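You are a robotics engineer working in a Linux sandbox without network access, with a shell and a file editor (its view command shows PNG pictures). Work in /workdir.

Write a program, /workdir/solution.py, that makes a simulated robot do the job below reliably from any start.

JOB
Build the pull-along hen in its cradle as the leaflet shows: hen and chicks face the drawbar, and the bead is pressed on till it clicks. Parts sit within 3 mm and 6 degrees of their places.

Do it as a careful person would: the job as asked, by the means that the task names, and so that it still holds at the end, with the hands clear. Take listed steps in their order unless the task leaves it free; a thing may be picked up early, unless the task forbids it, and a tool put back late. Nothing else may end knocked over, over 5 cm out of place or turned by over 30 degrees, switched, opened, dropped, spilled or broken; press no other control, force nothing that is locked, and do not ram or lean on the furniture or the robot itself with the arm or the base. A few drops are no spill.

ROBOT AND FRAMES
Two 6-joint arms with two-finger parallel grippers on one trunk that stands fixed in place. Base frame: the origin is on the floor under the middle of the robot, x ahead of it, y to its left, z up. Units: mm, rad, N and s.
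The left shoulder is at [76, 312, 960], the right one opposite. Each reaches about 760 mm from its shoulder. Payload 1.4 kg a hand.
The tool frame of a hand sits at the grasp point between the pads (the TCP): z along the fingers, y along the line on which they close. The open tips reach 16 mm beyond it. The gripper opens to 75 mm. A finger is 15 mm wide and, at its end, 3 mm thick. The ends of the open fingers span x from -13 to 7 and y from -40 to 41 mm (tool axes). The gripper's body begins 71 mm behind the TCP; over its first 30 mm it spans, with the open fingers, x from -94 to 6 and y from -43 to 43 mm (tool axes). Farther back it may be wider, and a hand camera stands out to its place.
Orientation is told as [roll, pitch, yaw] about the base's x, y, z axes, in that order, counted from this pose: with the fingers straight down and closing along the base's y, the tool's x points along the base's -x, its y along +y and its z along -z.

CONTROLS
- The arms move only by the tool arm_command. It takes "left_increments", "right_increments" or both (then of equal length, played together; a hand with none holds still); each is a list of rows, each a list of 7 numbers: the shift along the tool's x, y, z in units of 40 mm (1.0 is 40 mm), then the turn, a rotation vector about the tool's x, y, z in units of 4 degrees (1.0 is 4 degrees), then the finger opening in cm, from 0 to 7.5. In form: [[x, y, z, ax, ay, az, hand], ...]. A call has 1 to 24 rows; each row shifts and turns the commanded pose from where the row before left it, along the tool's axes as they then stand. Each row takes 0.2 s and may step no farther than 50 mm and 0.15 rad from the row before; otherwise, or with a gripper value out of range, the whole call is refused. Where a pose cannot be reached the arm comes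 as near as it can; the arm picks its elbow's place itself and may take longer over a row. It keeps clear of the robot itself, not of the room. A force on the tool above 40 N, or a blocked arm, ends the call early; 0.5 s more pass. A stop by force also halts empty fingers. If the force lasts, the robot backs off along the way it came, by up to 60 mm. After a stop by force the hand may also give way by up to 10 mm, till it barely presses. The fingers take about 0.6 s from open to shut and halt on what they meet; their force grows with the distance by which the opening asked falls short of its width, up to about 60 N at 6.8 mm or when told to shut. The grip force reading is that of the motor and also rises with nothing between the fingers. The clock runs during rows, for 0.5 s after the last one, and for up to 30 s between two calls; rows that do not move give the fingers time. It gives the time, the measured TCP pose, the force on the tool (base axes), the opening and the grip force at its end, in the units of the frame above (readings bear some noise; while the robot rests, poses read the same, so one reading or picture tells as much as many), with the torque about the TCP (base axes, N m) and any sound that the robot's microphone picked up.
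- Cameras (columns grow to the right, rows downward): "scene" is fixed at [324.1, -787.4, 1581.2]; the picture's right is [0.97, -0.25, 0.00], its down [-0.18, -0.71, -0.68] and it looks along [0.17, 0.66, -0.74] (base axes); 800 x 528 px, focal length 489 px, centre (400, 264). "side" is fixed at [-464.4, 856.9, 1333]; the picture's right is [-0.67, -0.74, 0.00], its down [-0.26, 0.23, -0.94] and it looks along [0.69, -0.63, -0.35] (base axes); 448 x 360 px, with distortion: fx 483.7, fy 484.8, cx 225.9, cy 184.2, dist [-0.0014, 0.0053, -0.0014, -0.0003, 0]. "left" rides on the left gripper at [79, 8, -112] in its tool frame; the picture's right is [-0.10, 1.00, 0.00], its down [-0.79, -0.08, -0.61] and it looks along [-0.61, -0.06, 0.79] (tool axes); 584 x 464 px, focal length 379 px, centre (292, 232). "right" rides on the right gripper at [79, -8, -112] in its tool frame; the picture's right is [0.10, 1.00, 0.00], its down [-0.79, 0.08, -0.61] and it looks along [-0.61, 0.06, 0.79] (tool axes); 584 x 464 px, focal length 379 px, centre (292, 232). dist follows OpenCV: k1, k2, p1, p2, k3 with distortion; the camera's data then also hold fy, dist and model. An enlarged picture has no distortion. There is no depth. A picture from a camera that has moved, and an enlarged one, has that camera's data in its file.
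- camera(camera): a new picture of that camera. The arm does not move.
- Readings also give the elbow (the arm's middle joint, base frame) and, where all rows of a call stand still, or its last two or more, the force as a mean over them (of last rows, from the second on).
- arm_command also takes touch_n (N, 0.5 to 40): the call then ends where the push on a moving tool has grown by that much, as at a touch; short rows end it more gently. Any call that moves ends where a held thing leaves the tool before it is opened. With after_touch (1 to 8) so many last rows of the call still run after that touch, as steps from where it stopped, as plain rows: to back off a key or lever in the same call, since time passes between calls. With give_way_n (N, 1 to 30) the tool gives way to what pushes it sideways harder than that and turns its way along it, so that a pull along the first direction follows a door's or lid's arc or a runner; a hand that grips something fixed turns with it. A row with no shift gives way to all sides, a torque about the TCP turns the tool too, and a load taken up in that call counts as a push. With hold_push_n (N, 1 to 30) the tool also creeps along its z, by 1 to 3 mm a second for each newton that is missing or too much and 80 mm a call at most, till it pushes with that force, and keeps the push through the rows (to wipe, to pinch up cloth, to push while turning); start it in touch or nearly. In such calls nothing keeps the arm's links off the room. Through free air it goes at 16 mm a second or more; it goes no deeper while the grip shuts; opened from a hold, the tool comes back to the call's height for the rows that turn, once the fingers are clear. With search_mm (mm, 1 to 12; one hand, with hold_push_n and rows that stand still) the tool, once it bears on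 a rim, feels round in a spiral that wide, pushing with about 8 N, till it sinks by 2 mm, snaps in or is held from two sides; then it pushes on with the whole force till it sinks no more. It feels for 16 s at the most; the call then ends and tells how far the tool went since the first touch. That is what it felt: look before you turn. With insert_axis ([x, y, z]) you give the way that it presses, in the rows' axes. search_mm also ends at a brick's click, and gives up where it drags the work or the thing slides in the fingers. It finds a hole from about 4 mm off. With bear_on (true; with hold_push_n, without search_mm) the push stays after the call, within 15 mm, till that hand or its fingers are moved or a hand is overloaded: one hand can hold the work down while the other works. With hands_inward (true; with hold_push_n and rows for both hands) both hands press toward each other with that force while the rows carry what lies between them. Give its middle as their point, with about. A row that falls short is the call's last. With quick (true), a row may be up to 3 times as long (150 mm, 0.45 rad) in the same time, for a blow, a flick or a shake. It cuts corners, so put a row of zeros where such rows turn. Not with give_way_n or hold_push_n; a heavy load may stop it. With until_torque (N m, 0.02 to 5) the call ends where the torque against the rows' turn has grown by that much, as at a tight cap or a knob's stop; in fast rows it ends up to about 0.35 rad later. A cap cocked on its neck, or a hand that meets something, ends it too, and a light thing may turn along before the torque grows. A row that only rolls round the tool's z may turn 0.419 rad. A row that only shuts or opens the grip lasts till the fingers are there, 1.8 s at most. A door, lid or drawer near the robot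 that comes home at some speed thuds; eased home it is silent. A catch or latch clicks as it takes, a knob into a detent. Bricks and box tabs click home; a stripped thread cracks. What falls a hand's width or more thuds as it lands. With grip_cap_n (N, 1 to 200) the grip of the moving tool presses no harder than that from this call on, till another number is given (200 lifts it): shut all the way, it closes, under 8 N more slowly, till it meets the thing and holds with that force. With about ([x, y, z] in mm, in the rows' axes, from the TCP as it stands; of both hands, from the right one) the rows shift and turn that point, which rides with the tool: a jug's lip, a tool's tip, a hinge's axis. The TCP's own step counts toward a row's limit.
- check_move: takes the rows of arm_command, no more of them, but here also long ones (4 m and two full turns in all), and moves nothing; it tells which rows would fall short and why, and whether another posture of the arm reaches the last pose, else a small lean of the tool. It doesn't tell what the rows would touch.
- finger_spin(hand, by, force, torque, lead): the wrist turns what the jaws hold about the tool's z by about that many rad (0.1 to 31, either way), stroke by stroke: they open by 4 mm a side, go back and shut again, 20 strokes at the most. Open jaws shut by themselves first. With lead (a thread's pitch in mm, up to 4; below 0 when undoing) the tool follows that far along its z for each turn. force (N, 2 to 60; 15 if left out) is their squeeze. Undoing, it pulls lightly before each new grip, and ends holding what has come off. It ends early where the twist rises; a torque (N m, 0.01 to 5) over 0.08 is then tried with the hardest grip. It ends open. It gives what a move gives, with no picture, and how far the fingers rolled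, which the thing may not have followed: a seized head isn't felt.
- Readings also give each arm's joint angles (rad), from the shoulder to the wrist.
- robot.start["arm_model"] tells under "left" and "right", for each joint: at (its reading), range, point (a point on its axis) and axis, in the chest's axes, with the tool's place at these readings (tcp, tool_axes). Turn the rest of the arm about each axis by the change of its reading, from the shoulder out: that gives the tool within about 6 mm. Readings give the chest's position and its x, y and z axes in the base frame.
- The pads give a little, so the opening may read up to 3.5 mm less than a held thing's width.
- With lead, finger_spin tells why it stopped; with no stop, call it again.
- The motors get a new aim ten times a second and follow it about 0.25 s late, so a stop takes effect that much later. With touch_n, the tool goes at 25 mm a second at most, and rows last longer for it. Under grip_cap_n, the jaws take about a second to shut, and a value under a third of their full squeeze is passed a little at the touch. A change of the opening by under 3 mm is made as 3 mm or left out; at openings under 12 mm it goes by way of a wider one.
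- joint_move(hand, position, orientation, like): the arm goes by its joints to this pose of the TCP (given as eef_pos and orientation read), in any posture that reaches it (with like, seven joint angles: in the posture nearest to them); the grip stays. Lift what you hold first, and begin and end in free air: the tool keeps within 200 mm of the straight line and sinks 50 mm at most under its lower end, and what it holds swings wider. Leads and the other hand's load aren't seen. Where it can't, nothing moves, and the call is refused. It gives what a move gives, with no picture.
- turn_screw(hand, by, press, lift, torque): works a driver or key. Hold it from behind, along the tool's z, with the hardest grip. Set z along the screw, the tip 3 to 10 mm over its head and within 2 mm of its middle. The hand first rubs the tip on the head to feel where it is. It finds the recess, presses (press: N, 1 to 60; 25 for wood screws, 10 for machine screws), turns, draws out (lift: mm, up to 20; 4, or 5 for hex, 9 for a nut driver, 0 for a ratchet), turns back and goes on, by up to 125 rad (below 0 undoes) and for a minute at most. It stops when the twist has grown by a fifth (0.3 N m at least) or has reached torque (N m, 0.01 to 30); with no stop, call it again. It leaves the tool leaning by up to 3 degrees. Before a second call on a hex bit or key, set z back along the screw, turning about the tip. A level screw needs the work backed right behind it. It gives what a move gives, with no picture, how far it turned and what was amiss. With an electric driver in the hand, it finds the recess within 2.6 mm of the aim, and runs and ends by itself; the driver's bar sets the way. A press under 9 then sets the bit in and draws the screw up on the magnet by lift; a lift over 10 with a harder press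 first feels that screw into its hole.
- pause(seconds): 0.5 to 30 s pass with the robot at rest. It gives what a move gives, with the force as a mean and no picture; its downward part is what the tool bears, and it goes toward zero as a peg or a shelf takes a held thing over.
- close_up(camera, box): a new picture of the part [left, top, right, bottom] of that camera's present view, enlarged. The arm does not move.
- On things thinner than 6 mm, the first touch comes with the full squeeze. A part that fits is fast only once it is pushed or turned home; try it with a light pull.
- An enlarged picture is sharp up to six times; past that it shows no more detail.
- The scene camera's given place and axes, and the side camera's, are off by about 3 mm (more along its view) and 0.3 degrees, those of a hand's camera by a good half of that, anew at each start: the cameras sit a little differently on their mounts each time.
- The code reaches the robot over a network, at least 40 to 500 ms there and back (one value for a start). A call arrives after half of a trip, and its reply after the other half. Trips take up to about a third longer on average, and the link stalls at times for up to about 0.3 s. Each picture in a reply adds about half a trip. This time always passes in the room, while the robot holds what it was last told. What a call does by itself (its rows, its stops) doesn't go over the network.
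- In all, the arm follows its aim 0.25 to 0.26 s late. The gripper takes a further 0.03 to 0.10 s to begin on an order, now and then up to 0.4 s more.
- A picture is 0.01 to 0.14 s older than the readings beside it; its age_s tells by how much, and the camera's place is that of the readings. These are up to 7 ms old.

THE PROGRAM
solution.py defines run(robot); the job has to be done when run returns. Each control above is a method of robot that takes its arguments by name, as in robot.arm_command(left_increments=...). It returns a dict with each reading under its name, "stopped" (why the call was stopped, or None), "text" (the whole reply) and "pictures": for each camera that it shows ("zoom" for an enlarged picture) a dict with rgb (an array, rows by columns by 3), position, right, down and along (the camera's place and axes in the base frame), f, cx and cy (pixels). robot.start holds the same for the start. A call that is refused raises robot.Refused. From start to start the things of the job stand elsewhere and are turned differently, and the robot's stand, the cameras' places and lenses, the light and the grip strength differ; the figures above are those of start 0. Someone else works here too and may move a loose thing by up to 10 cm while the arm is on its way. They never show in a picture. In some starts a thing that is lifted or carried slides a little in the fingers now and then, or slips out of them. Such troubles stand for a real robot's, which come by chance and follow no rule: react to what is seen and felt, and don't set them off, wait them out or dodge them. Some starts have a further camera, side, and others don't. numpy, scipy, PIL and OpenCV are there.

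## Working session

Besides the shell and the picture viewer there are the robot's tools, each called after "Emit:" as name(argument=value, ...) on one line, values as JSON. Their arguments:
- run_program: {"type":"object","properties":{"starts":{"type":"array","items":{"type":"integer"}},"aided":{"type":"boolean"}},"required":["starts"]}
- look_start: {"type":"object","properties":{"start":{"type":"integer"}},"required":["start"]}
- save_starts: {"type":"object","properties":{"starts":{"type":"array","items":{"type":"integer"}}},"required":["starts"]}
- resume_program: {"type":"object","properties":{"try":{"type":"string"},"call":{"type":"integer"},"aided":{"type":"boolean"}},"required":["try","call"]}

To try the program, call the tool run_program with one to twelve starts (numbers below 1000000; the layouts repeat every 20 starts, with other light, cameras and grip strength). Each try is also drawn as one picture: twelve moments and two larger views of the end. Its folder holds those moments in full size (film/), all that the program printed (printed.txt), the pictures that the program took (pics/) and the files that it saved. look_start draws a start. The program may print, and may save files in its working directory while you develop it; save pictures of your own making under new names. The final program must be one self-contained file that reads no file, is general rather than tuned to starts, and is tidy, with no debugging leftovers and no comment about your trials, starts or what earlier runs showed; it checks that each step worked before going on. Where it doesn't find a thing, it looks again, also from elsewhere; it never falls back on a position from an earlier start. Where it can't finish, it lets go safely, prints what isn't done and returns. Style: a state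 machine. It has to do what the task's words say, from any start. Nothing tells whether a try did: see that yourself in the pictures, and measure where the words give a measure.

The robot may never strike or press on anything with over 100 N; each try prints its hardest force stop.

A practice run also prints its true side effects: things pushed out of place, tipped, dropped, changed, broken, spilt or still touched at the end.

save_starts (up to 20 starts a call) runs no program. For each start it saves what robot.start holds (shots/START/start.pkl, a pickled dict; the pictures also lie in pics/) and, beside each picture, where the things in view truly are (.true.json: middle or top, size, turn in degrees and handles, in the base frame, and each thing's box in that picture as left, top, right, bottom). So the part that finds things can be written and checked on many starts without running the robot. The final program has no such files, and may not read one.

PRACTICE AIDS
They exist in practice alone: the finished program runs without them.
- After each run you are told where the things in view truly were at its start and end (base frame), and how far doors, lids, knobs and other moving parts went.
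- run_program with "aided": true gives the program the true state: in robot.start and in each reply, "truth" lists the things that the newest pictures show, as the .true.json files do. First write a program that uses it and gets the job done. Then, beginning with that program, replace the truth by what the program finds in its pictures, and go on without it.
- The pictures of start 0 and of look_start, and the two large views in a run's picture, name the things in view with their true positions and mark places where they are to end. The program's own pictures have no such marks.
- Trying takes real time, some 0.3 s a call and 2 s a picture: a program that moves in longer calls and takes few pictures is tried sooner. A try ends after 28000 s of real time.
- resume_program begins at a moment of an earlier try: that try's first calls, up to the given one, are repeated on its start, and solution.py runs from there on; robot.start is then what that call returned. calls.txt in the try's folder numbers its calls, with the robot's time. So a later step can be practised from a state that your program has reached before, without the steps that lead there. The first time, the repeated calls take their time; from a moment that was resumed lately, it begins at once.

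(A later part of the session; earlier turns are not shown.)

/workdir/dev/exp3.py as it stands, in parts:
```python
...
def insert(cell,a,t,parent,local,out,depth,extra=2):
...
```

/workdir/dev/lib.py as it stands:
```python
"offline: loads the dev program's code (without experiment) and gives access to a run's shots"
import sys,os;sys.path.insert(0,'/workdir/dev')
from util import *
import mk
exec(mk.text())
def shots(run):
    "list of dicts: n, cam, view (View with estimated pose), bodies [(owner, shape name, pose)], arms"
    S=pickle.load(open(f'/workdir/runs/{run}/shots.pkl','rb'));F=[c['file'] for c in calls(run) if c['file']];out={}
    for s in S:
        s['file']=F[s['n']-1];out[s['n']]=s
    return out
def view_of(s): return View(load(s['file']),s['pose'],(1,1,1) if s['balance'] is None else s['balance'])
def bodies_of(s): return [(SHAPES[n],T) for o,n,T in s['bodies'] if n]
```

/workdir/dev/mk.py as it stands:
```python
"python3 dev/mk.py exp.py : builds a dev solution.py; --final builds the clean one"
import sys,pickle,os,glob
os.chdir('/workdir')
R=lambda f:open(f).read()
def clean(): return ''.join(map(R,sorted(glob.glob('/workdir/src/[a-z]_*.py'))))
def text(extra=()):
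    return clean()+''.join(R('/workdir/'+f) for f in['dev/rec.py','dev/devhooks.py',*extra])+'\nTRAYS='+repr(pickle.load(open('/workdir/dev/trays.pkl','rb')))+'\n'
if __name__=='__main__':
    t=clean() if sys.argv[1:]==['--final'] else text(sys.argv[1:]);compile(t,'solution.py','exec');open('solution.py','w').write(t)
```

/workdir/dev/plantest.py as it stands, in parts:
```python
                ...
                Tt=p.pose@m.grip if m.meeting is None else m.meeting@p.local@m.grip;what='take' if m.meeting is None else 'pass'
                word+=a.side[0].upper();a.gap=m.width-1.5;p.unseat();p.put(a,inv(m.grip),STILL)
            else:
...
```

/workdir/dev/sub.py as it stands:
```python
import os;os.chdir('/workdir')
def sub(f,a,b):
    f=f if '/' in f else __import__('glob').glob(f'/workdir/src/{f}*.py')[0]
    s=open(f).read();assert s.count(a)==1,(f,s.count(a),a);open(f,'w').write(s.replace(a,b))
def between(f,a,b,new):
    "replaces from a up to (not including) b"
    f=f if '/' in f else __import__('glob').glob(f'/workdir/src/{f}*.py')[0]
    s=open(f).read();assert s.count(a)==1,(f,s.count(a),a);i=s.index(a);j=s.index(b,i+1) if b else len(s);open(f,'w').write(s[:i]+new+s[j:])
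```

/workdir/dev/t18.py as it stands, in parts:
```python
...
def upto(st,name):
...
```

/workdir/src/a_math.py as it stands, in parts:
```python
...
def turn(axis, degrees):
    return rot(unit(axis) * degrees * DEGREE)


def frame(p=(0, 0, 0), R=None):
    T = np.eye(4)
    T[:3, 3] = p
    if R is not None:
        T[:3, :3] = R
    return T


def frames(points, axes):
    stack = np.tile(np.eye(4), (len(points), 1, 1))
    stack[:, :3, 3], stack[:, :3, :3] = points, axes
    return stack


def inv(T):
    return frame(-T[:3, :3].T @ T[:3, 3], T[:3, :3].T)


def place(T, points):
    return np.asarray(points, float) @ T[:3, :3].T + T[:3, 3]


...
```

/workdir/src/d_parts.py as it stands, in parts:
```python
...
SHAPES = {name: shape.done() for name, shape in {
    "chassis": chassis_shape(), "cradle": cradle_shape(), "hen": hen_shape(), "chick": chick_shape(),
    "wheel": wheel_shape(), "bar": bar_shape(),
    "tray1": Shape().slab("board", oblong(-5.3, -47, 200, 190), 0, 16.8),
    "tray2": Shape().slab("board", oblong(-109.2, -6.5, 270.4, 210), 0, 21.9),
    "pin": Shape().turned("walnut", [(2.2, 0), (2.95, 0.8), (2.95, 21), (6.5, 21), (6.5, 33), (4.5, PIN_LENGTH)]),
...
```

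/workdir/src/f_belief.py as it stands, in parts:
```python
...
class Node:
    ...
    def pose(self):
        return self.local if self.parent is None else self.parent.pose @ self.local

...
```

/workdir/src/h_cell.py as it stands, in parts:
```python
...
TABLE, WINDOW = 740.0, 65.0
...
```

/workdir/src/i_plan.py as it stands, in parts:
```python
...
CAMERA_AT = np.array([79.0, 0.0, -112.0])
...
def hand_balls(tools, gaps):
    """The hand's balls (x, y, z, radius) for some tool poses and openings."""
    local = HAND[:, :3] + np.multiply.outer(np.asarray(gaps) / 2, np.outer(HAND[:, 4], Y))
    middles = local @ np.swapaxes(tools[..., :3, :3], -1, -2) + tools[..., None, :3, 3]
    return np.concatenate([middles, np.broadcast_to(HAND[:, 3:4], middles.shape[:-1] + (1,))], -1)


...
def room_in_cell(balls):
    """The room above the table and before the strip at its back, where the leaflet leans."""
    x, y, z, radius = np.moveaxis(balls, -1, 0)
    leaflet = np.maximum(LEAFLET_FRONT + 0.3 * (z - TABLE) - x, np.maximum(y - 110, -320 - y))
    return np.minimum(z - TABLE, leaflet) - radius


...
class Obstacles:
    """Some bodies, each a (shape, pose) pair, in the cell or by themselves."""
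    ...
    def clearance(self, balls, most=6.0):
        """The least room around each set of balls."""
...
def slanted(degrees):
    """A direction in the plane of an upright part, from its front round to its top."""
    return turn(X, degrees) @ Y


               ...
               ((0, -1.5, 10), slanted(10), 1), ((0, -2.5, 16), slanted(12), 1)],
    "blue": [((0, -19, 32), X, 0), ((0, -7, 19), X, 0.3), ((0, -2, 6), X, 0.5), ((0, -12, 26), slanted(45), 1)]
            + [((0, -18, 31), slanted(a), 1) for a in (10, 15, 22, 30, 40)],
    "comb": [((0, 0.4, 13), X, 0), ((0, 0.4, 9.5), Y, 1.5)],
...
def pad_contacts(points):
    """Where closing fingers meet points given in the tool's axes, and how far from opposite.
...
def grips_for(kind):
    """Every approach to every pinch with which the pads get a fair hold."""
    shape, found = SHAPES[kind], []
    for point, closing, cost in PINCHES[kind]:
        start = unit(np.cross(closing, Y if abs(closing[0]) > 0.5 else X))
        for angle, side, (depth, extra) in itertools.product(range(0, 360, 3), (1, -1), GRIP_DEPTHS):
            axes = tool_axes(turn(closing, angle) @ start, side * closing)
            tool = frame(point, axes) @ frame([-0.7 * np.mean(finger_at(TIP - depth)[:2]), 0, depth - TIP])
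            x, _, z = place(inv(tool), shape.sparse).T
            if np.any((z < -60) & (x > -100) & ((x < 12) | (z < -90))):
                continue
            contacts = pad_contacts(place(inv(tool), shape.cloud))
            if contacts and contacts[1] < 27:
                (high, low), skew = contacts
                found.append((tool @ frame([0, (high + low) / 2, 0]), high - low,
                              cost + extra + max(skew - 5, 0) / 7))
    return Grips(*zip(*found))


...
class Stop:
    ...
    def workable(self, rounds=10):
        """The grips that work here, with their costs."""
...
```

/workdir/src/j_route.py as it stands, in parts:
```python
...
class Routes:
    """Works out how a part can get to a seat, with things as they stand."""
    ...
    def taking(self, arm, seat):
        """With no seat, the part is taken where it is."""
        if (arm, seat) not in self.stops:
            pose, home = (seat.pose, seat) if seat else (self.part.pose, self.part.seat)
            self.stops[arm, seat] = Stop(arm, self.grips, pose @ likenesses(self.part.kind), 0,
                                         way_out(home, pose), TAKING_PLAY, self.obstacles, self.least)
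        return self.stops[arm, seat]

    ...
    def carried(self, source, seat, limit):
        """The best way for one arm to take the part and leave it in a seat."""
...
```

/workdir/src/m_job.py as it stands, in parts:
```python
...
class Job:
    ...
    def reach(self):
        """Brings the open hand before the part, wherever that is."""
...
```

```bash
cd /workdir; cat src/g_arm.py src/h_cell.py
```

```text
# ---------------------------------------------------------------- moving

ARM_FOOT = np.array([60.0, 300.0, 0.0])
MID_POSTURE = np.array([0.3, 0.7, 1.2, 0.9, 1.57, 0.0])
PARKED = np.array([-0.6, 0.08, 1.68, 1.38, 1.58, -0.6])
JOINT_ZERO_SIGMA = np.array([1.0, 1.0, 1.0, 2.5, 2.5, 3.0]) * DEGREE
JOINT_WANDER = np.array([0.04, 0.03, 0.03, 0.05, 0.07, 0.06]) * DEGREE
JOINT_SAG = np.array([0.0, 1.05, 0.5, -0.5, 0.0, 0.0]) * DEGREE
JOINT_PLAY = 0.125 * DEGREE
JOINT_FRICTION = np.array([0.05, 0.27, 0.18, 0.34, 0.27, 0.25]) * DEGREE
JOINT_STIFFNESS = np.array([420e3, 420e3, 420e3, 14e3, 11.5e3, 10e3])
LINK_GIVE, FLEX_DOUBT = np.array([0.05, 0.05, 0.03, 0.3, 0.5, 0.5]) * DEGREE / 1000, spread(0.1, 0.07)
FOOT_TILT, WRIST_SAG = -1.75 * DEGREE, 0.85 * DEGREE
ROW_UNITS = np.array([40, 40, 40, 4 * DEGREE, 4 * DEGREE, 4 * DEGREE])
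WIDE_OPEN, BLOCKED = 75.0, 10.0


class Setback(Exception):
    """A step did not go as planned."""


class Impasse(Setback):
    """A step cannot be done as planned, however often it is tried."""


class Arm:
    """One arm. Its poses are where the tool truly is: the readings, less the errors learnt so far."""

    def __init__(self, robot, belief, side):
        self.robot, self.belief, self.side = robot, belief, side
        foot = robot.start["chest position"] + ARM_FOOT * [1, 1 if side == "left" else -1, 1]
        self.chain = Chain(side, np.round(foot))
        self.index = belief.add(np.r_[JOINT_WANDER, JOINT_ZERO_SIGMA, np.full(12, 0.35 * DEGREE),
                                      spread(4, 0.3), spread(1.5, 0.25), spread(1.5, 0.25)])
        self.flex = belief.add(np.zeros(6))
        self.q, self.play, self.other = None, 0.0, None
        self.pressing, self.escape, self.mishaps = False, None, []
        self.heard, self.idle_force = "", 6.0
        self.note(robot.start)
        self.opening, self.aim = min(self.gap, WIDE_OPEN), self.read

    def note(self, reply):
        axes = Rotation.from_euler("xyz", reply[self.side + "_orientation"]).as_matrix() @ HAND_DOWN
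        self.read = frame(reply[self.side + "_eef_pos"], axes)
        self.gap, self.force = reply[self.side + "_finger_gap"], np.linalg.norm(reply[self.side + "_ft_force"])
        q = self.chain.solve(self.read)[0]
        if self.q is not None:
            self.play = np.clip(self.play + q[0] - self.q[0], -JOINT_PLAY, JOINT_PLAY)
            keep = np.exp(-np.abs(q - self.q).max() / 0.15)
            self.belief.fade(self.index[:6], keep, JOINT_WANDER * np.sqrt(1 - keep ** 2))
        self.q = q

    def _model(self, q, play):
        """The true tool frame as seen from the read one, and its twist for each error."""
        x = self.belief.x[self.index]
        _, axes, read = self.chain.joints(q)
        waves = np.array([np.ones(6), np.ones(6), np.sin(q) - np.sin(MID_POSTURE),
                          np.cos(q) - np.cos(MID_POSTURE)])
        bent = q + JOINT_SAG + (x[:24].reshape(4, 6) * waves).sum(0)
        bent[0] -= play
        bent[4] += WRIST_SAG * (read[1, 2] * -axes[4, 0] + read[0, 2] * axes[4, 1])
        points, axes, T = self.chain.joints(bent)
        screws = np.c_[np.cross(points, axes), axes].T
        mounts = [frame(points[0])] + [frame(points[k], tool_axes(points[k] - points[k - 1], axes[1]))
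                                       for k in (2, 4)]
        columns = np.hstack([screws * wave for wave in waves] + [twists(M) for M in mounts])
        twist = columns[:, 24:] @ x[24:] + columns[:, 28] * FOOT_TILT
        true = frame(T[:3, 3] + twist[:3] + np.cross(twist[3:], T[:3, 3]), rot(twist[3:]) @ T[:3, :3])
        return inv(read) @ true, columns

    @property
    def pose(self):
        return nudged(self.read @ self._model(self.q, self.play)[0], self.belief.x[self.flex])

    def rows(self):
        rows = np.zeros((6, len(self.belief.x)))
        rows[:, self.index], rows[:, self.flex] = self._model(self.q, self.play)[1], twists(self.pose)
        return rows

    def pose_at(self, q):
        return self.chain.tool(q) @ self._model(q, 0.0)[0]

    def reading_for(self, T, play=0.0, rounds=3):
        read = T
        for _ in range(rounds):
            read = T @ inv(self._model(self.chain.solve(read)[0], play)[0])
        return read

    def solve(self, T):
        """Joint readings for a true pose, and the room left to the arm's limits."""
        return self.chain.solve(self.reading_for(T, rounds=2))

    def reach(self, tools):
        """The same, more roughly, for many poses at once."""
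        x = self.belief.x[self.index]
        foot = frame(self.chain.foot)
        lean = nudged(foot, x[24:30] + [0, 0, 0, 0, FOOT_TILT, 0]) @ inv(foot)
        return self.chain.solve(inv(lean) @ tools, x[6:12] + JOINT_SAG)

    def _send(self, steps, **options):
        rows = [[*(step / ROW_UNITS), self.opening / 10] for step in steps]
        reply = self.robot.arm_command(**{self.side + "_increments": rows}, **options)
        self.note(reply)
        self.other.note(reply)
        self.heard += reply["text"]
        if reply["stopped"] or "would meet" in reply["text"]:
            self.aim, self.pressing = self.read, False
            self._bend(np.zeros(6), 2.0)
            raise Setback(f"the {self.side} arm was stopped: {reply['stopped'] or 'too near the robot'}")

    def _bend(self, torque, doubt):
        """The links bend under the joints' torque, which the readings do not show."""
        self.belief.fade(self.flex, 0, FLEX_DOUBT * doubt)
        self.belief.x[self.flex] = offset(self.chain.tool(self.q), self.chain.tool(self.q - torque * LINK_GIVE))

    def drive(self, readings, pace=30.0, pressing=False):
        """Moves through poses given as readings, by at most pace mm a row, and comes to rest.

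        Each joint is led by its friction. The next move makes up for a share of what this one
        misses, unless the tool is pressing.
        """
        postures = self.chain.solve(np.array(readings))[0]
        leads = np.diff(postures, axis=0, prepend=[self.q]).clip(-JOINT_FRICTION, JOINT_FRICTION)
        here, steps = self.aim, []
        for goal in map(self.chain.tool, postures + leads):
            distance, angle = apart(here, goal)
            count = int(max(1, np.ceil(max(distance / pace, angle / min(8.0, pace / 4 + 0.5)))))
            way = [between(here, goal, k / count) for k in range(count + 1)]
            steps += [offset(a, b) for a, b in zip(way, way[1:])]
            here = goal
        share = 0.0 if pressing else np.interp(apart(self.aim, here)[0], (10, 100), (0.35, 0.7))
        steps += [np.zeros(6)]
        for first in range(0, len(steps), 24):
            self._send(steps[first:first + 24])
        self.aim = nudged(here, share * offset(self.chain.tool(postures[-1]), self.read))
        self.pressing = pressing
        self._bend(np.zeros(6), 3.0 * pressing)

    def go(self, *poses, **how):
        """Moves in straight lines, taking up the play of the first joint."""
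        headings = np.diff([self.q[0] - self.play] + [self.solve(T)[0][0] for T in poses])
        plays = np.clip(2 * headings, -JOINT_PLAY, JOINT_PLAY)
        self.drive([self.reading_for(T, play) for T, play in zip(poses, plays)], **how)

    def miss(self, T, point=(0, 0, 0)):
        """How far a point on the tool is from where it would be at T."""
        return place(self.pose, point) - place(T, point)

    def settle(self, T, within, point=(0, 0, 0), axes=None):
        """Goes to a pose until it lands near enough along some axes, asking less each time."""
        axes = T[:3, :3] if axes is None else axes
        for slack in np.linspace(1, 3.5, 10):
            if self.force > self.idle_force + BLOCKED:
                self.pressing = True
                raise Setback(f"the {self.side} hand has met something")
            if np.linalg.norm(self.miss(T, point) @ axes / within) < slack and apart(self.pose, T)[1] < 1.2 * slack:
                return
            self.go(T, pace=5)
        raise Setback(f"the {self.side} hand does not get to its place")

    def press(self, T, force, point=(0, 0, 0), pace=6.0):
        """Aims beyond a pose by as much as the joints give when a point on the tool exerts a force."""
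        q = self.chain.solve(self.reading_for(T, self.play))[0]
        points, axes, read = self.chain.joints(q)
        torque = np.cross(axes, place(read, point) - points) @ force
        self.drive([self.chain.tool(q + torque / JOINT_STIFFNESS + torque * LINK_GIVE)], pace=pace, pressing=True)
        self._bend(torque, 3.0 + np.linalg.norm(force))

    def relax(self):
        """Stops pressing."""
        if self.pressing:
            self.drive([self.reading_for(self.pose, self.play)])

    def get_clear(self):
        """Stops pressing and leaves close quarters by the way noted on entering them."""
        self.relax()
        escape, self.escape = self.escape, None
        if escape is not None:
            self.go(shifted(self.pose, escape), pace=6)

    def spread_to(self, opening):
        self.opening = float(np.clip(opening, 0, WIDE_OPEN))
        self._send([np.zeros(6)], grip_cap_n=200)

    def shut(self, force):
        self.opening = 0.0
        self._send([np.zeros(6)], grip_cap_n=force)
        self._send([np.zeros(6)] * 2)


# ---------------------------------------------------------------- the cell

TABLE, WINDOW = 740.0, 65.0
TABLE_GREY = np.array([165.0, 161.0, 156.0])
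FEWEST_EDGES, SURE = 15, 0.55
PICTURE_FLOOR = spread(0.12, 0.05)
STILL, SHIFTED = spread(0.3, 0.2), spread(3, 6)
FIXTURES = ("cradle", "chassis", "tray1", "tray2")


def on_table(mm, degrees):
    """The spread of something that can only slide and turn on its base."""
    return spread([mm, mm, 0.03 * min(mm, 10)], [0.02, 0.02, degrees])


PINCH_POINT = frame([0, 0, 8])
SLID = spread([4, 0.6, 4], [3, 10, 3])


class Thing(Node):
    """A part or a fixture, with its shape. A held part's doubts are given along the hand's axes."""

    def __init__(self, belief, kind, parent, base, sigma):
        super().__init__(belief, parent, base, sigma)
        self.kind, self.shape = kind, SHAPES[kind]
        self.found, self.handled, self.play = True, False, sigma
        self.seat = self.origin = None

    @property
    def holder(self):
        return self.parent if isinstance(self.parent, Arm) else None

    @property
    def known(self):
        return all(thing.found for thing in lineage(self))

    @property
    def wander(self):
        """How far it may go when something disturbs it."""
        if self.holder:
            return SLID
        if self.kind == "chassis":
            return spread(1.5, [0.5, 5, 0.4])
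        return SHIFTED if self.parent or self.kind not in FIXTURES else on_table(12, 4)

    def _doubt(self, sigma):
        axes = twists(inv(self.base) @ PINCH_POINT) if self.holder else np.eye(6)
        return axes * sigma ** 2 @ axes.T

    def put(self, parent, base, sigma):
        self.parent, self.base, self.play = parent, base, sigma
        self.belief.fade(self.index, 0, self._doubt(sigma))

    def loosen(self, sigma):
        if not isinstance(self.parent, Thing):
            self.base, self.belief.x[self.index] = self.local, 0
        self.belief.fade(self.index, 1, self._doubt(sigma))

    def jostle(self):
        """It may have moved within the play that it has on its host, and so may they on theirs."""
        for thing in lineage(self)[1:]:
            self.belief.fade(thing.index, 0.7, 0.7 * thing.play)

    def unseat(self):
        if self.seat:
            self.seat.part, self.seat, self.origin = None, None, self.seat


class Camera(Node):
    def __init__(self, belief, name, picture, arm=None):
        if arm is None:
            super().__init__(belief, None, camera_pose(picture), spread([3, 3, 6], 0.4))
        else:
            super().__init__(belief, arm, inv(arm.read) @ camera_pose(picture), spread(2, 0.3))
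        self.name, self.balance = name, None
        self.lens = View(picture)
        self.view(picture)

    def covers(self, point):
        seen = place(inv(self.pose), point)
        return seen[2] > 40 and self.lens.inside(self.lens.pixels(seen), 10)

    def view(self, picture):
        if self.balance is None:
            self.balance = white_balance(View(picture, self.pose))
        return View(picture, self.pose, (1, 1, 1) if self.balance is None else self.balance)


def white_balance(view):
    """Gains that make the table grey, or None if too little of it is seen."""
    spots = np.array([(x, y, TABLE) for x in range(350, 760, 10) for y in range(-600, 450, 10)])
    pixels = view.project(spots)
    pixels = pixels[view.inside(pixels)]
    if len(pixels) < 200:
        return None
    colours = view.sample(pixels[:, None])[:, 0]
    colours = colours[(np.linalg.norm(hues(colours)[:, :2], axis=1) < 0.28)
                      & (colours.mean(1) > 0.6 * np.percentile(colours.mean(1), 80))]
    if len(colours) < 100:
        return None
    grey = np.median(colours, 0)
    return TABLE_GREY / grey


class Cell:
    """The robot, the things on the table, and what is known of them."""

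    def __init__(self, robot):
        self.robot, self.belief = robot, Belief()
        self.arms = {side: Arm(robot, self.belief, side) for side in ("left", "right")}
        self.arms["left"].other, self.arms["right"].other = self.arms["right"], self.arms["left"]
        self.cameras = {name: Camera(self.belief, name, picture, self.arms.get(name))
                        for name, picture in robot.start["pictures"].items()}
        self.things, self.chassis = [], None

    def add(self, kind, parent, base, sigma):
        self.things.append(Thing(self.belief, kind, parent, base, sigma))
        return self.things[-1]

    def riding_on(self, node):
        """A thing and all that it carries."""
        return [node] + [t for child in self.things if child.parent is node for t in self.riding_on(child)]

    def obstacles(self, without=(), extra=()):
        return Obstacles([(t.shape, t.pose) for t in self.things if t.known and t not in without] + [*extra])

    def bodies(self, camera=None):
        """Everything that a camera can see, by its owner."""
        owned = [(thing, thing.shape, thing.pose) for thing in self.things if thing.known]
        for arm in self.arms.values():
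            owned += [(arm, shape, pose) for shape, pose in arm_bodies(arm)
                      if shape is not SHAPES["lens"] or camera is None or camera.parent is not arm]
        return [owner for owner, _, _ in owned], [(shape, pose) for _, shape, pose in owned]

    def snap(self, name, target=None, window=WINDOW):
        """A new picture; enlarged to so many mm around a point, if one is given."""
        camera = self.cameras[name]
        if target is None:
            return camera, camera.view(self.robot.camera(camera=name)["pictures"][name])
        lens, point = camera.lens, place(inv(camera.pose), target)
        size = np.array([lens.width, lens.height])
        half = size / 2 * np.clip(2 * window * lens.f / max(point[2], 1) / lens.height, 1 / 6, 1)
        middle = np.clip(lens.pixels(point), half, size - half)
        box = [int(round(v)) for v in (*(middle - half), *(middle + half))]
        return camera, camera.view(self.robot.close_up(camera=name, box=box)["pictures"]["zoom"])

    def fit(self, shot, node, slack=STILL, blind=False):
        """Looks for a node, with what it carries, near where it should be; if blind, within slack only."""
        camera, view = shot
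        view.pose = camera.pose
        owners, bodies = self.bodies(camera)
        group = self.riding_on(node) if isinstance(node, Thing) else [node]
        movers, leaders = ([i for i, owner in enumerate(owners) if owner in some] for some in (group, [node]))
        doubt = np.diag(slack ** 2) + (0 if blind else 1.5 * doubt_between(node, camera, node.pose))
        return Fit(view, bodies, movers, node.pose, doubt, None if blind else leaders)

    def learn(self, shot, node):
        fit = self.fit(shot, node)
        if fit.expected >= FEWEST_EDGES and fit.sureness > SURE:
            self.belief.learn(relative_rows(node, shot[0], fit.start), fit.information, fit.pull, PICTURE_FLOOR)
        return fit

    def measure(self, shots, node):
        """Fits a node in pictures of the same moment, and learns from them.

        It counts as having moved only if that fits them clearly better.
        Tells whether it was found, or None if too little of it would show.
        """
        belief, base = self.belief, getattr(node, "base", None)
        before, outcomes = (belief.x, belief.P), []
        for first in [None, *range(len(shots))]:
            belief.x, belief.P, node.base = before[0].copy(), before[1].copy(), base
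            if first is not None:
                node.loosen(node.wander)
            fits = [self.learn(shot, node) for shot in shots[first:] + shots[:first or 0]]
            fits = [fit for fit in fits if fit.expected >= FEWEST_EDGES]
            merit = np.mean([min(fit.support, fit.sureness) for fit in fits] or [0])
            found = any(fit.sureness > SURE for fit in fits) if fits else None
            outcomes.append((merit - 0.17 * (first is not None), found, belief.x, belief.P, node.base))
            if first is None and (merit > 0.72 or not fits or not isinstance(node, Thing)):
                break
        if max(outcome[0] for outcome in outcomes) < 0.5:
            outcomes = outcomes[:1]
        _, found, belief.x, belief.P, node.base = max(outcomes, key=lambda outcome: outcome[0])
        return found

    def look(self, names, nodes, *zoom):
        shots = [self.snap(name, *zoom) for name in names if not zoom or self.cameras[name].covers(zoom[0])]
        return [self.measure(shots, node) for node in nodes]


def lineage(thing):
    """A thing and those it rides on, from the bottom up."""
    return (lineage(thing.parent) if isinstance(thing.parent, Thing) else []) + [thing]


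def stack(thing):
    """The same without the cradle, which stays where it is."""
    return [member for member in lineage(thing) if member.kind != "cradle"]
```

```bash
cd /workdir; python3 - <<'E'
import sys; sys.path.insert(0,'dev')
from sub import *
sub('i_plan','''    "blue": [((0, -19, 32), X, 0), ((0, -7, 19), X, 0.3), ((0, -2, 6), X, 0.5), ((0, -12, 26), slanted(45), 1)]
            + [((0, -18, 31), slanted(a), 1) for a in (10, 15, 22, 30, 40)],''','''    "blue": [((0, -19, 32), X, 0), ((0, -7, 19), X, 0.3), ((0, -2, 6), X, 0.5), ((0, -12, 26), slanted(45), 1),
             ((0, -17, 30), slanted(41), 1), ((0, -2.5, 10), slanted(18), 1), ((0, -4.5, 15), slanted(24), 1)],''')
s=open('dev/plantest.py').read()
s=s.replace("word+=a.side[0].upper();","word+=a.side[0].upper();sk=pad_contacts(place(inv(m.grip),p.shape.cloud));sk=sk[1] if sk else -1;word+=f'~{sk:.0f}~'*int(sk>7);")
open('dev/plantest.py','w').write(s)
E
dev/b full; cd dev; python3 - <<'E'
from lib import *
import collections
for k in ('blue','orange','teal','comb','chick','hen','wing'):
    g=grips_for(k);d=collections.defaultdict(list)
    for f,w,c in zip(g.frames,g.widths,g.costs):
        sk=pad_contacts(place(inv(f),SHAPES[k].cloud))
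        ang=round(np.degrees(np.arctan2(f[2,1],f[1,1])))%180 if abs(f[0,1])<.5 else 'X'
        d[ang].append((w,sk[1] if sk else -1))
    for a,v in d.items():
        v=np.array(v);print(k,a,len(v),'w',np.percentile(v[:,0],[0,50,100]).round(1),'skew',np.percentile(v[:,1],[0,25,50,75,100]).round(0))
E
```

```text
blue X 1440 w [9.8 9.9 9.9] skew [0. 0. 0. 0. 0.]
blue 45 308 w [20.  20.6 21.1] skew [0. 0. 0. 0. 2.]
blue 41 352 w [20.6 20.8 21. ] skew [0. 0. 0. 0. 0.]
blue 18 132 w [15.5 16.  16.3] skew [1. 1. 1. 1. 6.]
blue 24 138 w [17.5 24.1 24.9] skew [ 1. 23. 23. 25. 26.]
orange X 1440 w [9.8 9.9 9.9] skew [0. 0. 0. 0. 0.]
orange 21 846 w [20.4 20.9 21.5] skew [0. 0. 0. 0. 5.]
orange 10 762 w [15.5 21.9 23.1] skew [ 0.  1.  7. 14. 20.]
orange 12 264 w [16.3 20.3 21.9] skew [ 0.  2.  7.  8. 16.]
teal X 1440 w [9.8 9.9 9.9] skew [0. 0. 0. 0. 0.]
teal 0 1652 w [15.2 20.8 21. ] skew [ 0.  0.  0.  1. 22.]
comb X 480 w [9.8 9.9 9.9] skew [0. 0. 0. 0. 0.]
comb 0 480 w [37.8 37.8 37.8] skew [0. 0. 0. 0. 0.]
chick X 960 w [14.  14.  14.2] skew [0. 0. 0. 0. 0.]
chick 0 404 w [38.4 39.8 46. ] skew [ 1.  7. 10. 10. 13.]
chick 10 480 w [46.8 46.9 46.9] skew [0. 0. 0. 0. 0.]
hen X 1355 w [20.8 20.8 49.3] skew [0. 0. 0. 0. 1.]
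hen 0 432 w [ 33.   53.9 131.3] skew [ 0.  0.  0.  6. 12.]
wing X 2880 w [9.8 9.8 9.8] skew [0. 0. 0. 0. 0.]
wing 171 1440 w [58.5 58.8 59.1] skew [0. 1. 1. 3. 5.]
wing 105 2372 w [37.7 38.1 38.7] skew [1. 1. 1. 1. 1.]
wing 80 455 w [37.6 38.4 39.2] skew [ 0.  1.  5.  9. 10.]
wing 79 440 w [37.6 38.4 39.2] skew [ 0.  1.  5.  9. 10.]
```

```bash
cd /workdir; python3 - <<'E'
import sys; sys.path.insert(0,'dev')
from sub import *
sub('i_plan',''', ((0, -2.5, 10), slanted(18), 1), ((0, -4.5, 15), slanted(24), 1)],''',''', ((0, -2.5, 10), slanted(18), 1)],''')
sub('i_plan','''if contacts and contacts[1] < 27:''','''if contacts and contacts[1] < 10.5:''')
sub('i_plan','''cost + extra + max(skew - 5, 0) / 7))''','''cost + extra + max(skew - 5, 0) / 3))''')
E
dev/b full; cd dev; (timeout 560 python3 plantest.py "blue feather" "third chick" 20 21 22 23 24 25 26 27 28 29 > /tmp/p1.txt &  timeout 560 python3 plantest.py "blue feather" "third chick" 30 31 32 33 34 35 36 37 38 39 > /tmp/p2.txt; wait); cat /tmp/p1.txt /tmp/p2.txt
```

```text
20 R.2 RLR.18 RLR.20 R.6 R.1 R.1 R.1 19s
21 R.2 RLR.18 RLR.20 R.6 R.1 R.1 R.1 13s
22 R.2 RLR.18 RLR.20 R.6 R.1 R.1 R.1 13s
23 R.2 RLR.18 RLR.19 R.6 R.1 R.1 R.1 12s
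24 RLR.17 RLR.17 RLR.19 R.6 R.1 R.1 R.1 16s
25 R.4 RLR.18 RLR.21 R.6 R.1 R.1 R.1 12s
26 !!0 RLR.18 RLR.21 R.6 R.1 R.1 R.2 11s
27 R.4 RLR.18 RLR.21 R.6 R.1 R.1 R.1 12s
28 R.2 RLR.17 RLR.19 R.6 R.1 R.1 R.1 12s
29 R.2 RLR.17 RLR.19 R.6 R.1 R.1 R.1 13s
30 R.2 R.7 R.5 R.6 R.1 R.1 R.1 5s
31 R.2 RLR.17 RLR.19 R.6 R.1 R.1 R.1 13s
32 R.2 R.17 R.7 R.6 R.1 R.1 R.1 1s
33 RLR.17 RLR.18 RLR.19 R.6 R.1 R.1 R.1 18s
34 RLR.17 RLR.17 RLR.20 R.6 R.1 R.1 R.1 19s
35 R.8 RLR.18 RLR.20 R.6 R.1 R.1 R.1 11s
36 R.2 RLR.18 RLR.20 R.6 R.1 R.1 R.1 12s
37 R.4 RLR.18 RLR.19 R.6 R.1 R.1 R.1 12s
38 R.2 RLR.18 RLR.21 R.6 R.1 R.1 R.1 10s
39 !!0 RLR.18 RLR.20 R.6 R.1 R.1 R.3 11s
```

```bash
cd /workdir/dev; cat t18.py | head -30; cat > t30.py <<'E'
from lib import *
from t18 import upto
import collections
for st in (26,39,35,24,33):
    job,seat,part=upto(st,'blue feather');cell=job.cell
    print(st,'blue at',part.pose[:3,3].round(),'yaw',np.degrees(np.arctan2(part.pose[1,0],part.pose[0,0])).round())
    g=grips_for('blue');arm=cell.arms['right']
    tools=part.pose@g.frames
    ok=(tools[:,2,2]<.25)&(tools[:,2]@[*CAMERA_AT,1]>TABLE+18)
    room=arm.reach(tools)[1];ok&=room>0
    obs={f'{t.kind}{i}':Obstacles([(t.shape,t.pose)],in_cell=False) for i,t in enumerate(cell.things) if t.kind in('chick','orange','tray2','teal','comb')}
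    d=collections.defaultdict(list)
    for k in np.nonzero(ok)[0]:
        f=g.frames[k];ang=round(np.degrees(np.arctan2(f[2,1],f[1,1])))%180 if abs(f[0,1])<.5 else 'X'
        b=hand_balls(tools[k],g.widths[k]+10);r={n:float(o.clearance(b[None],10)[0]) for n,o in obs.items()};r['cell']=room_in_cell(b).min();n=min(r,key=r.get)
        d[ang].append((round(r[n],1),n,round(room[k]),tools[k][:3,2].round(2),tools[k][:3,0].round(1)))
    for a,v in d.items():
        print('  ',a,len(v));
        for x in sorted(v,key=lambda x:-min(x[0],3)-min(x[2],10)/3)[:3]: print('      ',*x)
E
python3 t30.py
```

```text
from lib import *
np.set_printoptions(precision=2,suppress=True,linewidth=200)
src=open('/workdir/dev/why.py').read();exec(src[src.index('def why'):src.index("if __name__")])
class Fake:
    def __init__(s,st): s.start=pickle.load(open(f'/workdir/shots/{st}/start.pkl','rb'))
def upto(st,name):
    job=Job(Fake(st));cell=job.cell;G=TRAYS[tuple(truth(st)['walnut drawbar'][0]['centre'][:2])]
    T=dict(cradle=frame([550.2,-100.1,796.7]),tray1=np.array(G[0]),tray2=np.array(G[1]),bar=np.array(G[2]),bead=frame([*G[3],740]))
    for t in cell.things:
        if t.parent is None: t.put(None,T[t.kind],STILL);t.found=True
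    for seat in job.seats:
        job.seat=seat;p=next(p for p in cell.things if p.kind==seat.kind and p.seat not in job.seats)
        if seat.name==name: return job,seat,p
        p.unseat();seat.receive(p,STILL)
if __name__=='__main__':
  for st in sys.argv[2:]:
    job,seat,p=upto(int(st),sys.argv[1]);cell=job.cell;R=Routes(cell,p,.4);L,Rr=cell.arms['left'],cell.arms['right']
    print(st,p.pose[:3,3],'yaw',yaw_of(p.pose))
    h=R.taking(Rr,None).workable();pad=(h.frames@[0,0,8,1])[:,:3]
    for key in sorted({(round(w),round(z/8)*8) for w,z in zip(h.widths,pad[:,2])}):
        m=np.array([(round(w),round(z/8)*8)==key for w,z in zip(h.widths,pad[:,2])]);k=np.argmin(h.costs+99*~m);print('  take',key,m.sum(),h.costs[k].round(1),'dir',h.frames[k,:3,2],'x',h.frames[k,:3,0])
    w=R.leaving(L,seat,R.grips).workable();print('  leave left',len(w.costs),np.sort(w.costs)[:4])
    if len(w.costs):
        hold,g,wd,c=grip_pairs(h,w,p.kind);print('  pairs',len(c),np.sort(c)[:4])
    for n in(1,2,3): print('  passed',n,R.passed(Rr,seat,n).cost)
26 blue at [ 639. -534.  762.] yaw 1.0
   45 14
       -11.1 chick21 18 [ 0.83  0.4  -0.39] [-0.6  0.6 -0.6]
       -11.3 chick21 18 [ 0.83  0.4  -0.39] [-0.6  0.6 -0.6]
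       -11.6 tray211 55 [ 0.93  0.27 -0.25] [-0.4  0.7 -0.7]
   41 14
       -11.6 chick21 32 [ 0.86  0.35 -0.38] [-0.5  0.6 -0.7]
       -11.8 chick21 30 [ 0.86  0.35 -0.38] [-0.5  0.6 -0.7]
       -12.2 tray211 59 [ 0.95  0.22 -0.23] [-0.3  0.6 -0.7]
39 blue at [ 633. -476.  762.] yaw 26.0
   X 61
       3.5 teal13 4 [ 0.27 -0.57 -0.78] [-0.3  0.7 -0.6]
       0.2 teal13 4 [ 0.27 -0.57 -0.78] [-0.3  0.7 -0.6]
       -3.7 teal13 13 [ 0.29 -0.6  -0.74] [-0.3  0.7 -0.7]
   45 4
       -11.6 tray211 13 [ 0.73  0.63 -0.25] [-0.6  0.4 -0.7]
       -13.0 tray211 20 [ 0.76  0.61 -0.22] [-0.6  0.5 -0.7]
       -13.5 tray211 13 [ 0.73  0.63 -0.25] [-0.6  0.4 -0.7]
   41 6
       -12.2 tray211 22 [ 0.77  0.6  -0.23] [-0.5  0.4 -0.7]
       -12.3 tray211 23 [ 0.77  0.6  -0.23] [-0.5  0.4 -0.7]
       -13.7 tray211 14 [ 0.74  0.62 -0.27] [-0.6  0.4 -0.7]
35 blue at [ 638. -510.  762.] yaw -5.0
   45 20
       -1.9 chick21 8 [ 0.75  0.43 -0.5 ] [-0.7  0.6 -0.5]
       -6.3 chick21 7 [ 0.75  0.43 -0.5 ] [-0.7  0.6 -0.5]
       -8.1 chick21 21 [ 0.78  0.4  -0.47] [-0.6  0.6 -0.5]
   41 20
       5.1 chick21 9 [ 0.75  0.4  -0.53] [-0.7  0.5 -0.5]
       0.6 chick21 9 [ 0.75  0.4  -0.53] [-0.7  0.5 -0.5]
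       -1.9 chick21 22 [ 0.78  0.37 -0.5 ] [-0.6  0.5 -0.6]
24 blue at [ 572. -479.  762.] yaw 28.0
   X 101
       3.5 teal13 66 [ 0.29 -0.56 -0.78] [-0.4  0.7 -0.6]
       10.0 tray211 57 [ 0.27 -0.52 -0.81] [-0.4  0.7 -0.6]
       7.5 teal13 57 [ 0.27 -0.52 -0.81] [-0.4  0.7 -0.6]
   45 8
       -11.6 tray211 14 [ 0.71  0.66 -0.25] [-0.6  0.4 -0.7]
       -13.0 tray211 12 [ 0.74  0.63 -0.22] [-0.6  0.5 -0.7]
       -13.0 chick21 10 [ 0.64  0.7  -0.32] [-0.7  0.3 -0.6]
   41 10
       -12.2 tray211 14 [ 0.75  0.62 -0.23] [-0.6  0.4 -0.7]
       -12.3 tray211 15 [ 0.75  0.62 -0.23] [-0.6  0.4 -0.7]
       -13.1 chick21 15 [ 0.65  0.68 -0.34] [-0.7  0.3 -0.7]
33 blue at [ 575. -498.  762.] yaw 12.0
   X 178
       3.5 teal13 36 [ 0.13 -0.62 -0.78] [-0.2  0.8 -0.6]
       10.0 tray211 29 [ 0.12 -0.57 -0.81] [-0.2  0.8 -0.6]
       7.5 teal13 30 [ 0.12 -0.57 -0.81] [-0.2  0.8 -0.6]
   45 18
       -11.1 chick21 31 [ 0.74  0.55 -0.39] [-0.7  0.5 -0.6]
       -11.3 chick21 32 [ 0.74  0.55 -0.39] [-0.7  0.5 -0.6]
       -8.1 chick21 0 [ 0.63  0.62 -0.47] [-0.8  0.4 -0.5]
   41 18
       -1.9 chick21 5 [ 0.63  0.59 -0.5 ] [-0.8  0.3 -0.6]
       -5.7 chick21 7 [ 0.63  0.59 -0.5 ] [-0.8  0.3 -0.6]
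       -8.3 chick21 19 [ 0.67  0.57 -0.47] [-0.7  0.4 -0.6]
```

```bash
cd /workdir/dev; cat ../src/f_belief.py | sed -n 30,64p; cat > t31.py <<'E'
from lib import *
from t18 import upto
for st in (26,39,35):
    job,seat,part=upto(st,'blue feather');cell=job.cell;tray=part.parent;base=tray.base;arm=cell.arms['right']
    mid=place(base,tray.shape.middle);print(st,'mid',mid)
    for yaw in (-20,-10,0,10,20):
        row=[]
        for d in [(0,0)]+[35*np.array([np.cos(a),np.sin(a)]) for a in np.radians([90,135,160,180,225])]:
            tray.base=frame(mid+[*d,0],turn(Z,yaw))@frame(-mid)@base
            t=time.time();R=Routes(cell,part,.4);w=R.taking(arm,None).workable();c=R.carried(None,seat,np.inf).cost
            row.append(f'{w.costs.min(initial=99):5.1f}/{min(c,99):4.1f}')
        print('  yaw',yaw,*row,f'{time.time()-t:.1f}s')
E
python3 t31.py
```

```text
        self.x += gain @ pull
        self.P -= gain @ information @ across.T
        self.P = (self.P + self.P.T) / 2


class Node:
    """A frame that rides on another, or on the floor, at a roughly known place."""

    def __init__(self, belief, parent, base, sigma):
        self.belief, self.parent, self.base = belief, parent, base
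        self.index = belief.add(sigma)

    @property
    def local(self):
        return nudged(self.base, self.belief.x[self.index])

    @property
    def pose(self):
        return self.local if self.parent is None else self.parent.pose @ self.local

    def rows(self):
        """How the frame's twist follows the errors."""
        rows = np.zeros((6, len(self.belief.x))) if self.parent is None else self.parent.rows()
        rows[:, self.index] += twists(self.pose)
        return rows


def relative_rows(node, other, at):
    """How a frame on one node moves against another node with the errors, along its own axes."""
    return twists(inv(at)) @ (node.rows() - (0 if other is None else other.rows()))


def doubt_between(node, other, at):
    rows = relative_rows(node, other, at)
    return rows @ node.belief.P @ rows.T
26 mid [ 603.24 -482.95  750.95]
  yaw -20   1.7/ 2.3   1.7/ 2.2   1.7/ 2.2   1.7/ 2.2   1.7/ 2.2   1.7/ 2.3 0.0s
  yaw -10   7.6/ 8.2   2.5/ 3.1   1.8/ 2.4   1.9/ 2.5   2.3/ 2.9   7.4/ 8.0 0.0s
  yaw 0  99.0/99.0  99.0/99.0  99.0/99.0  99.0/99.0  99.0/99.0  99.0/99.0 0.0s
  yaw 10  99.0/99.0  99.0/99.0   9.5/99.0  11.3/99.0  99.0/99.0  99.0/99.0 0.0s
  yaw 20  99.0/99.0  99.0/99.0  99.0/99.0  99.0/99.0  99.0/99.0  99.0/99.0 0.0s
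39 mid [ 579.44 -444.52  750.95]
  yaw -20  99.0/99.0   4.1/ 4.7   2.7/ 3.3   2.6/ 3.4   2.6/ 4.2   4.1/99.0 0.1s
  yaw -10  99.0/99.0   6.9/99.0   2.5/99.0   1.3/99.0   1.3/99.0   4.8/99.0 0.0s
  yaw 0  99.0/99.0   9.0/99.0   0.9/99.0   0.6/99.0   0.6/99.0   2.0/99.0 0.0s
  yaw 10   3.9/99.0   2.6/99.0   0.5/99.0   0.4/99.0   0.4/99.0   0.9/99.0 0.0s
  yaw 20   1.9/99.0   1.7/99.0   0.4/99.0   0.4/99.0   0.4/99.0   0.5/99.0 0.1s
35 mid [ 607.49 -455.34  750.95]
  yaw -20   1.6/ 2.2   1.6/ 2.1   1.6/ 2.1   1.6/ 2.1   1.6/ 2.1   1.6/ 2.2 0.1s
  yaw -10   1.7/ 2.3   1.7/ 2.2   1.7/ 2.2   1.7/ 2.2   1.7/ 2.2   1.7/ 2.3 0.1s
  yaw 0   6.9/ 7.5   2.5/ 3.1   1.8/ 2.4   1.9/ 2.4   2.2/ 2.8   5.7/ 6.3 0.0s
  yaw 10  99.0/99.0  99.0/99.0  99.0/99.0  99.0/99.0  99.0/99.0  99.0/99.0 0.0s
  yaw 20  99.0/99.0  99.0/99.0  10.3/99.0  12.7/99.0  99.0/99.0  99.0/99.0 0.0s
```

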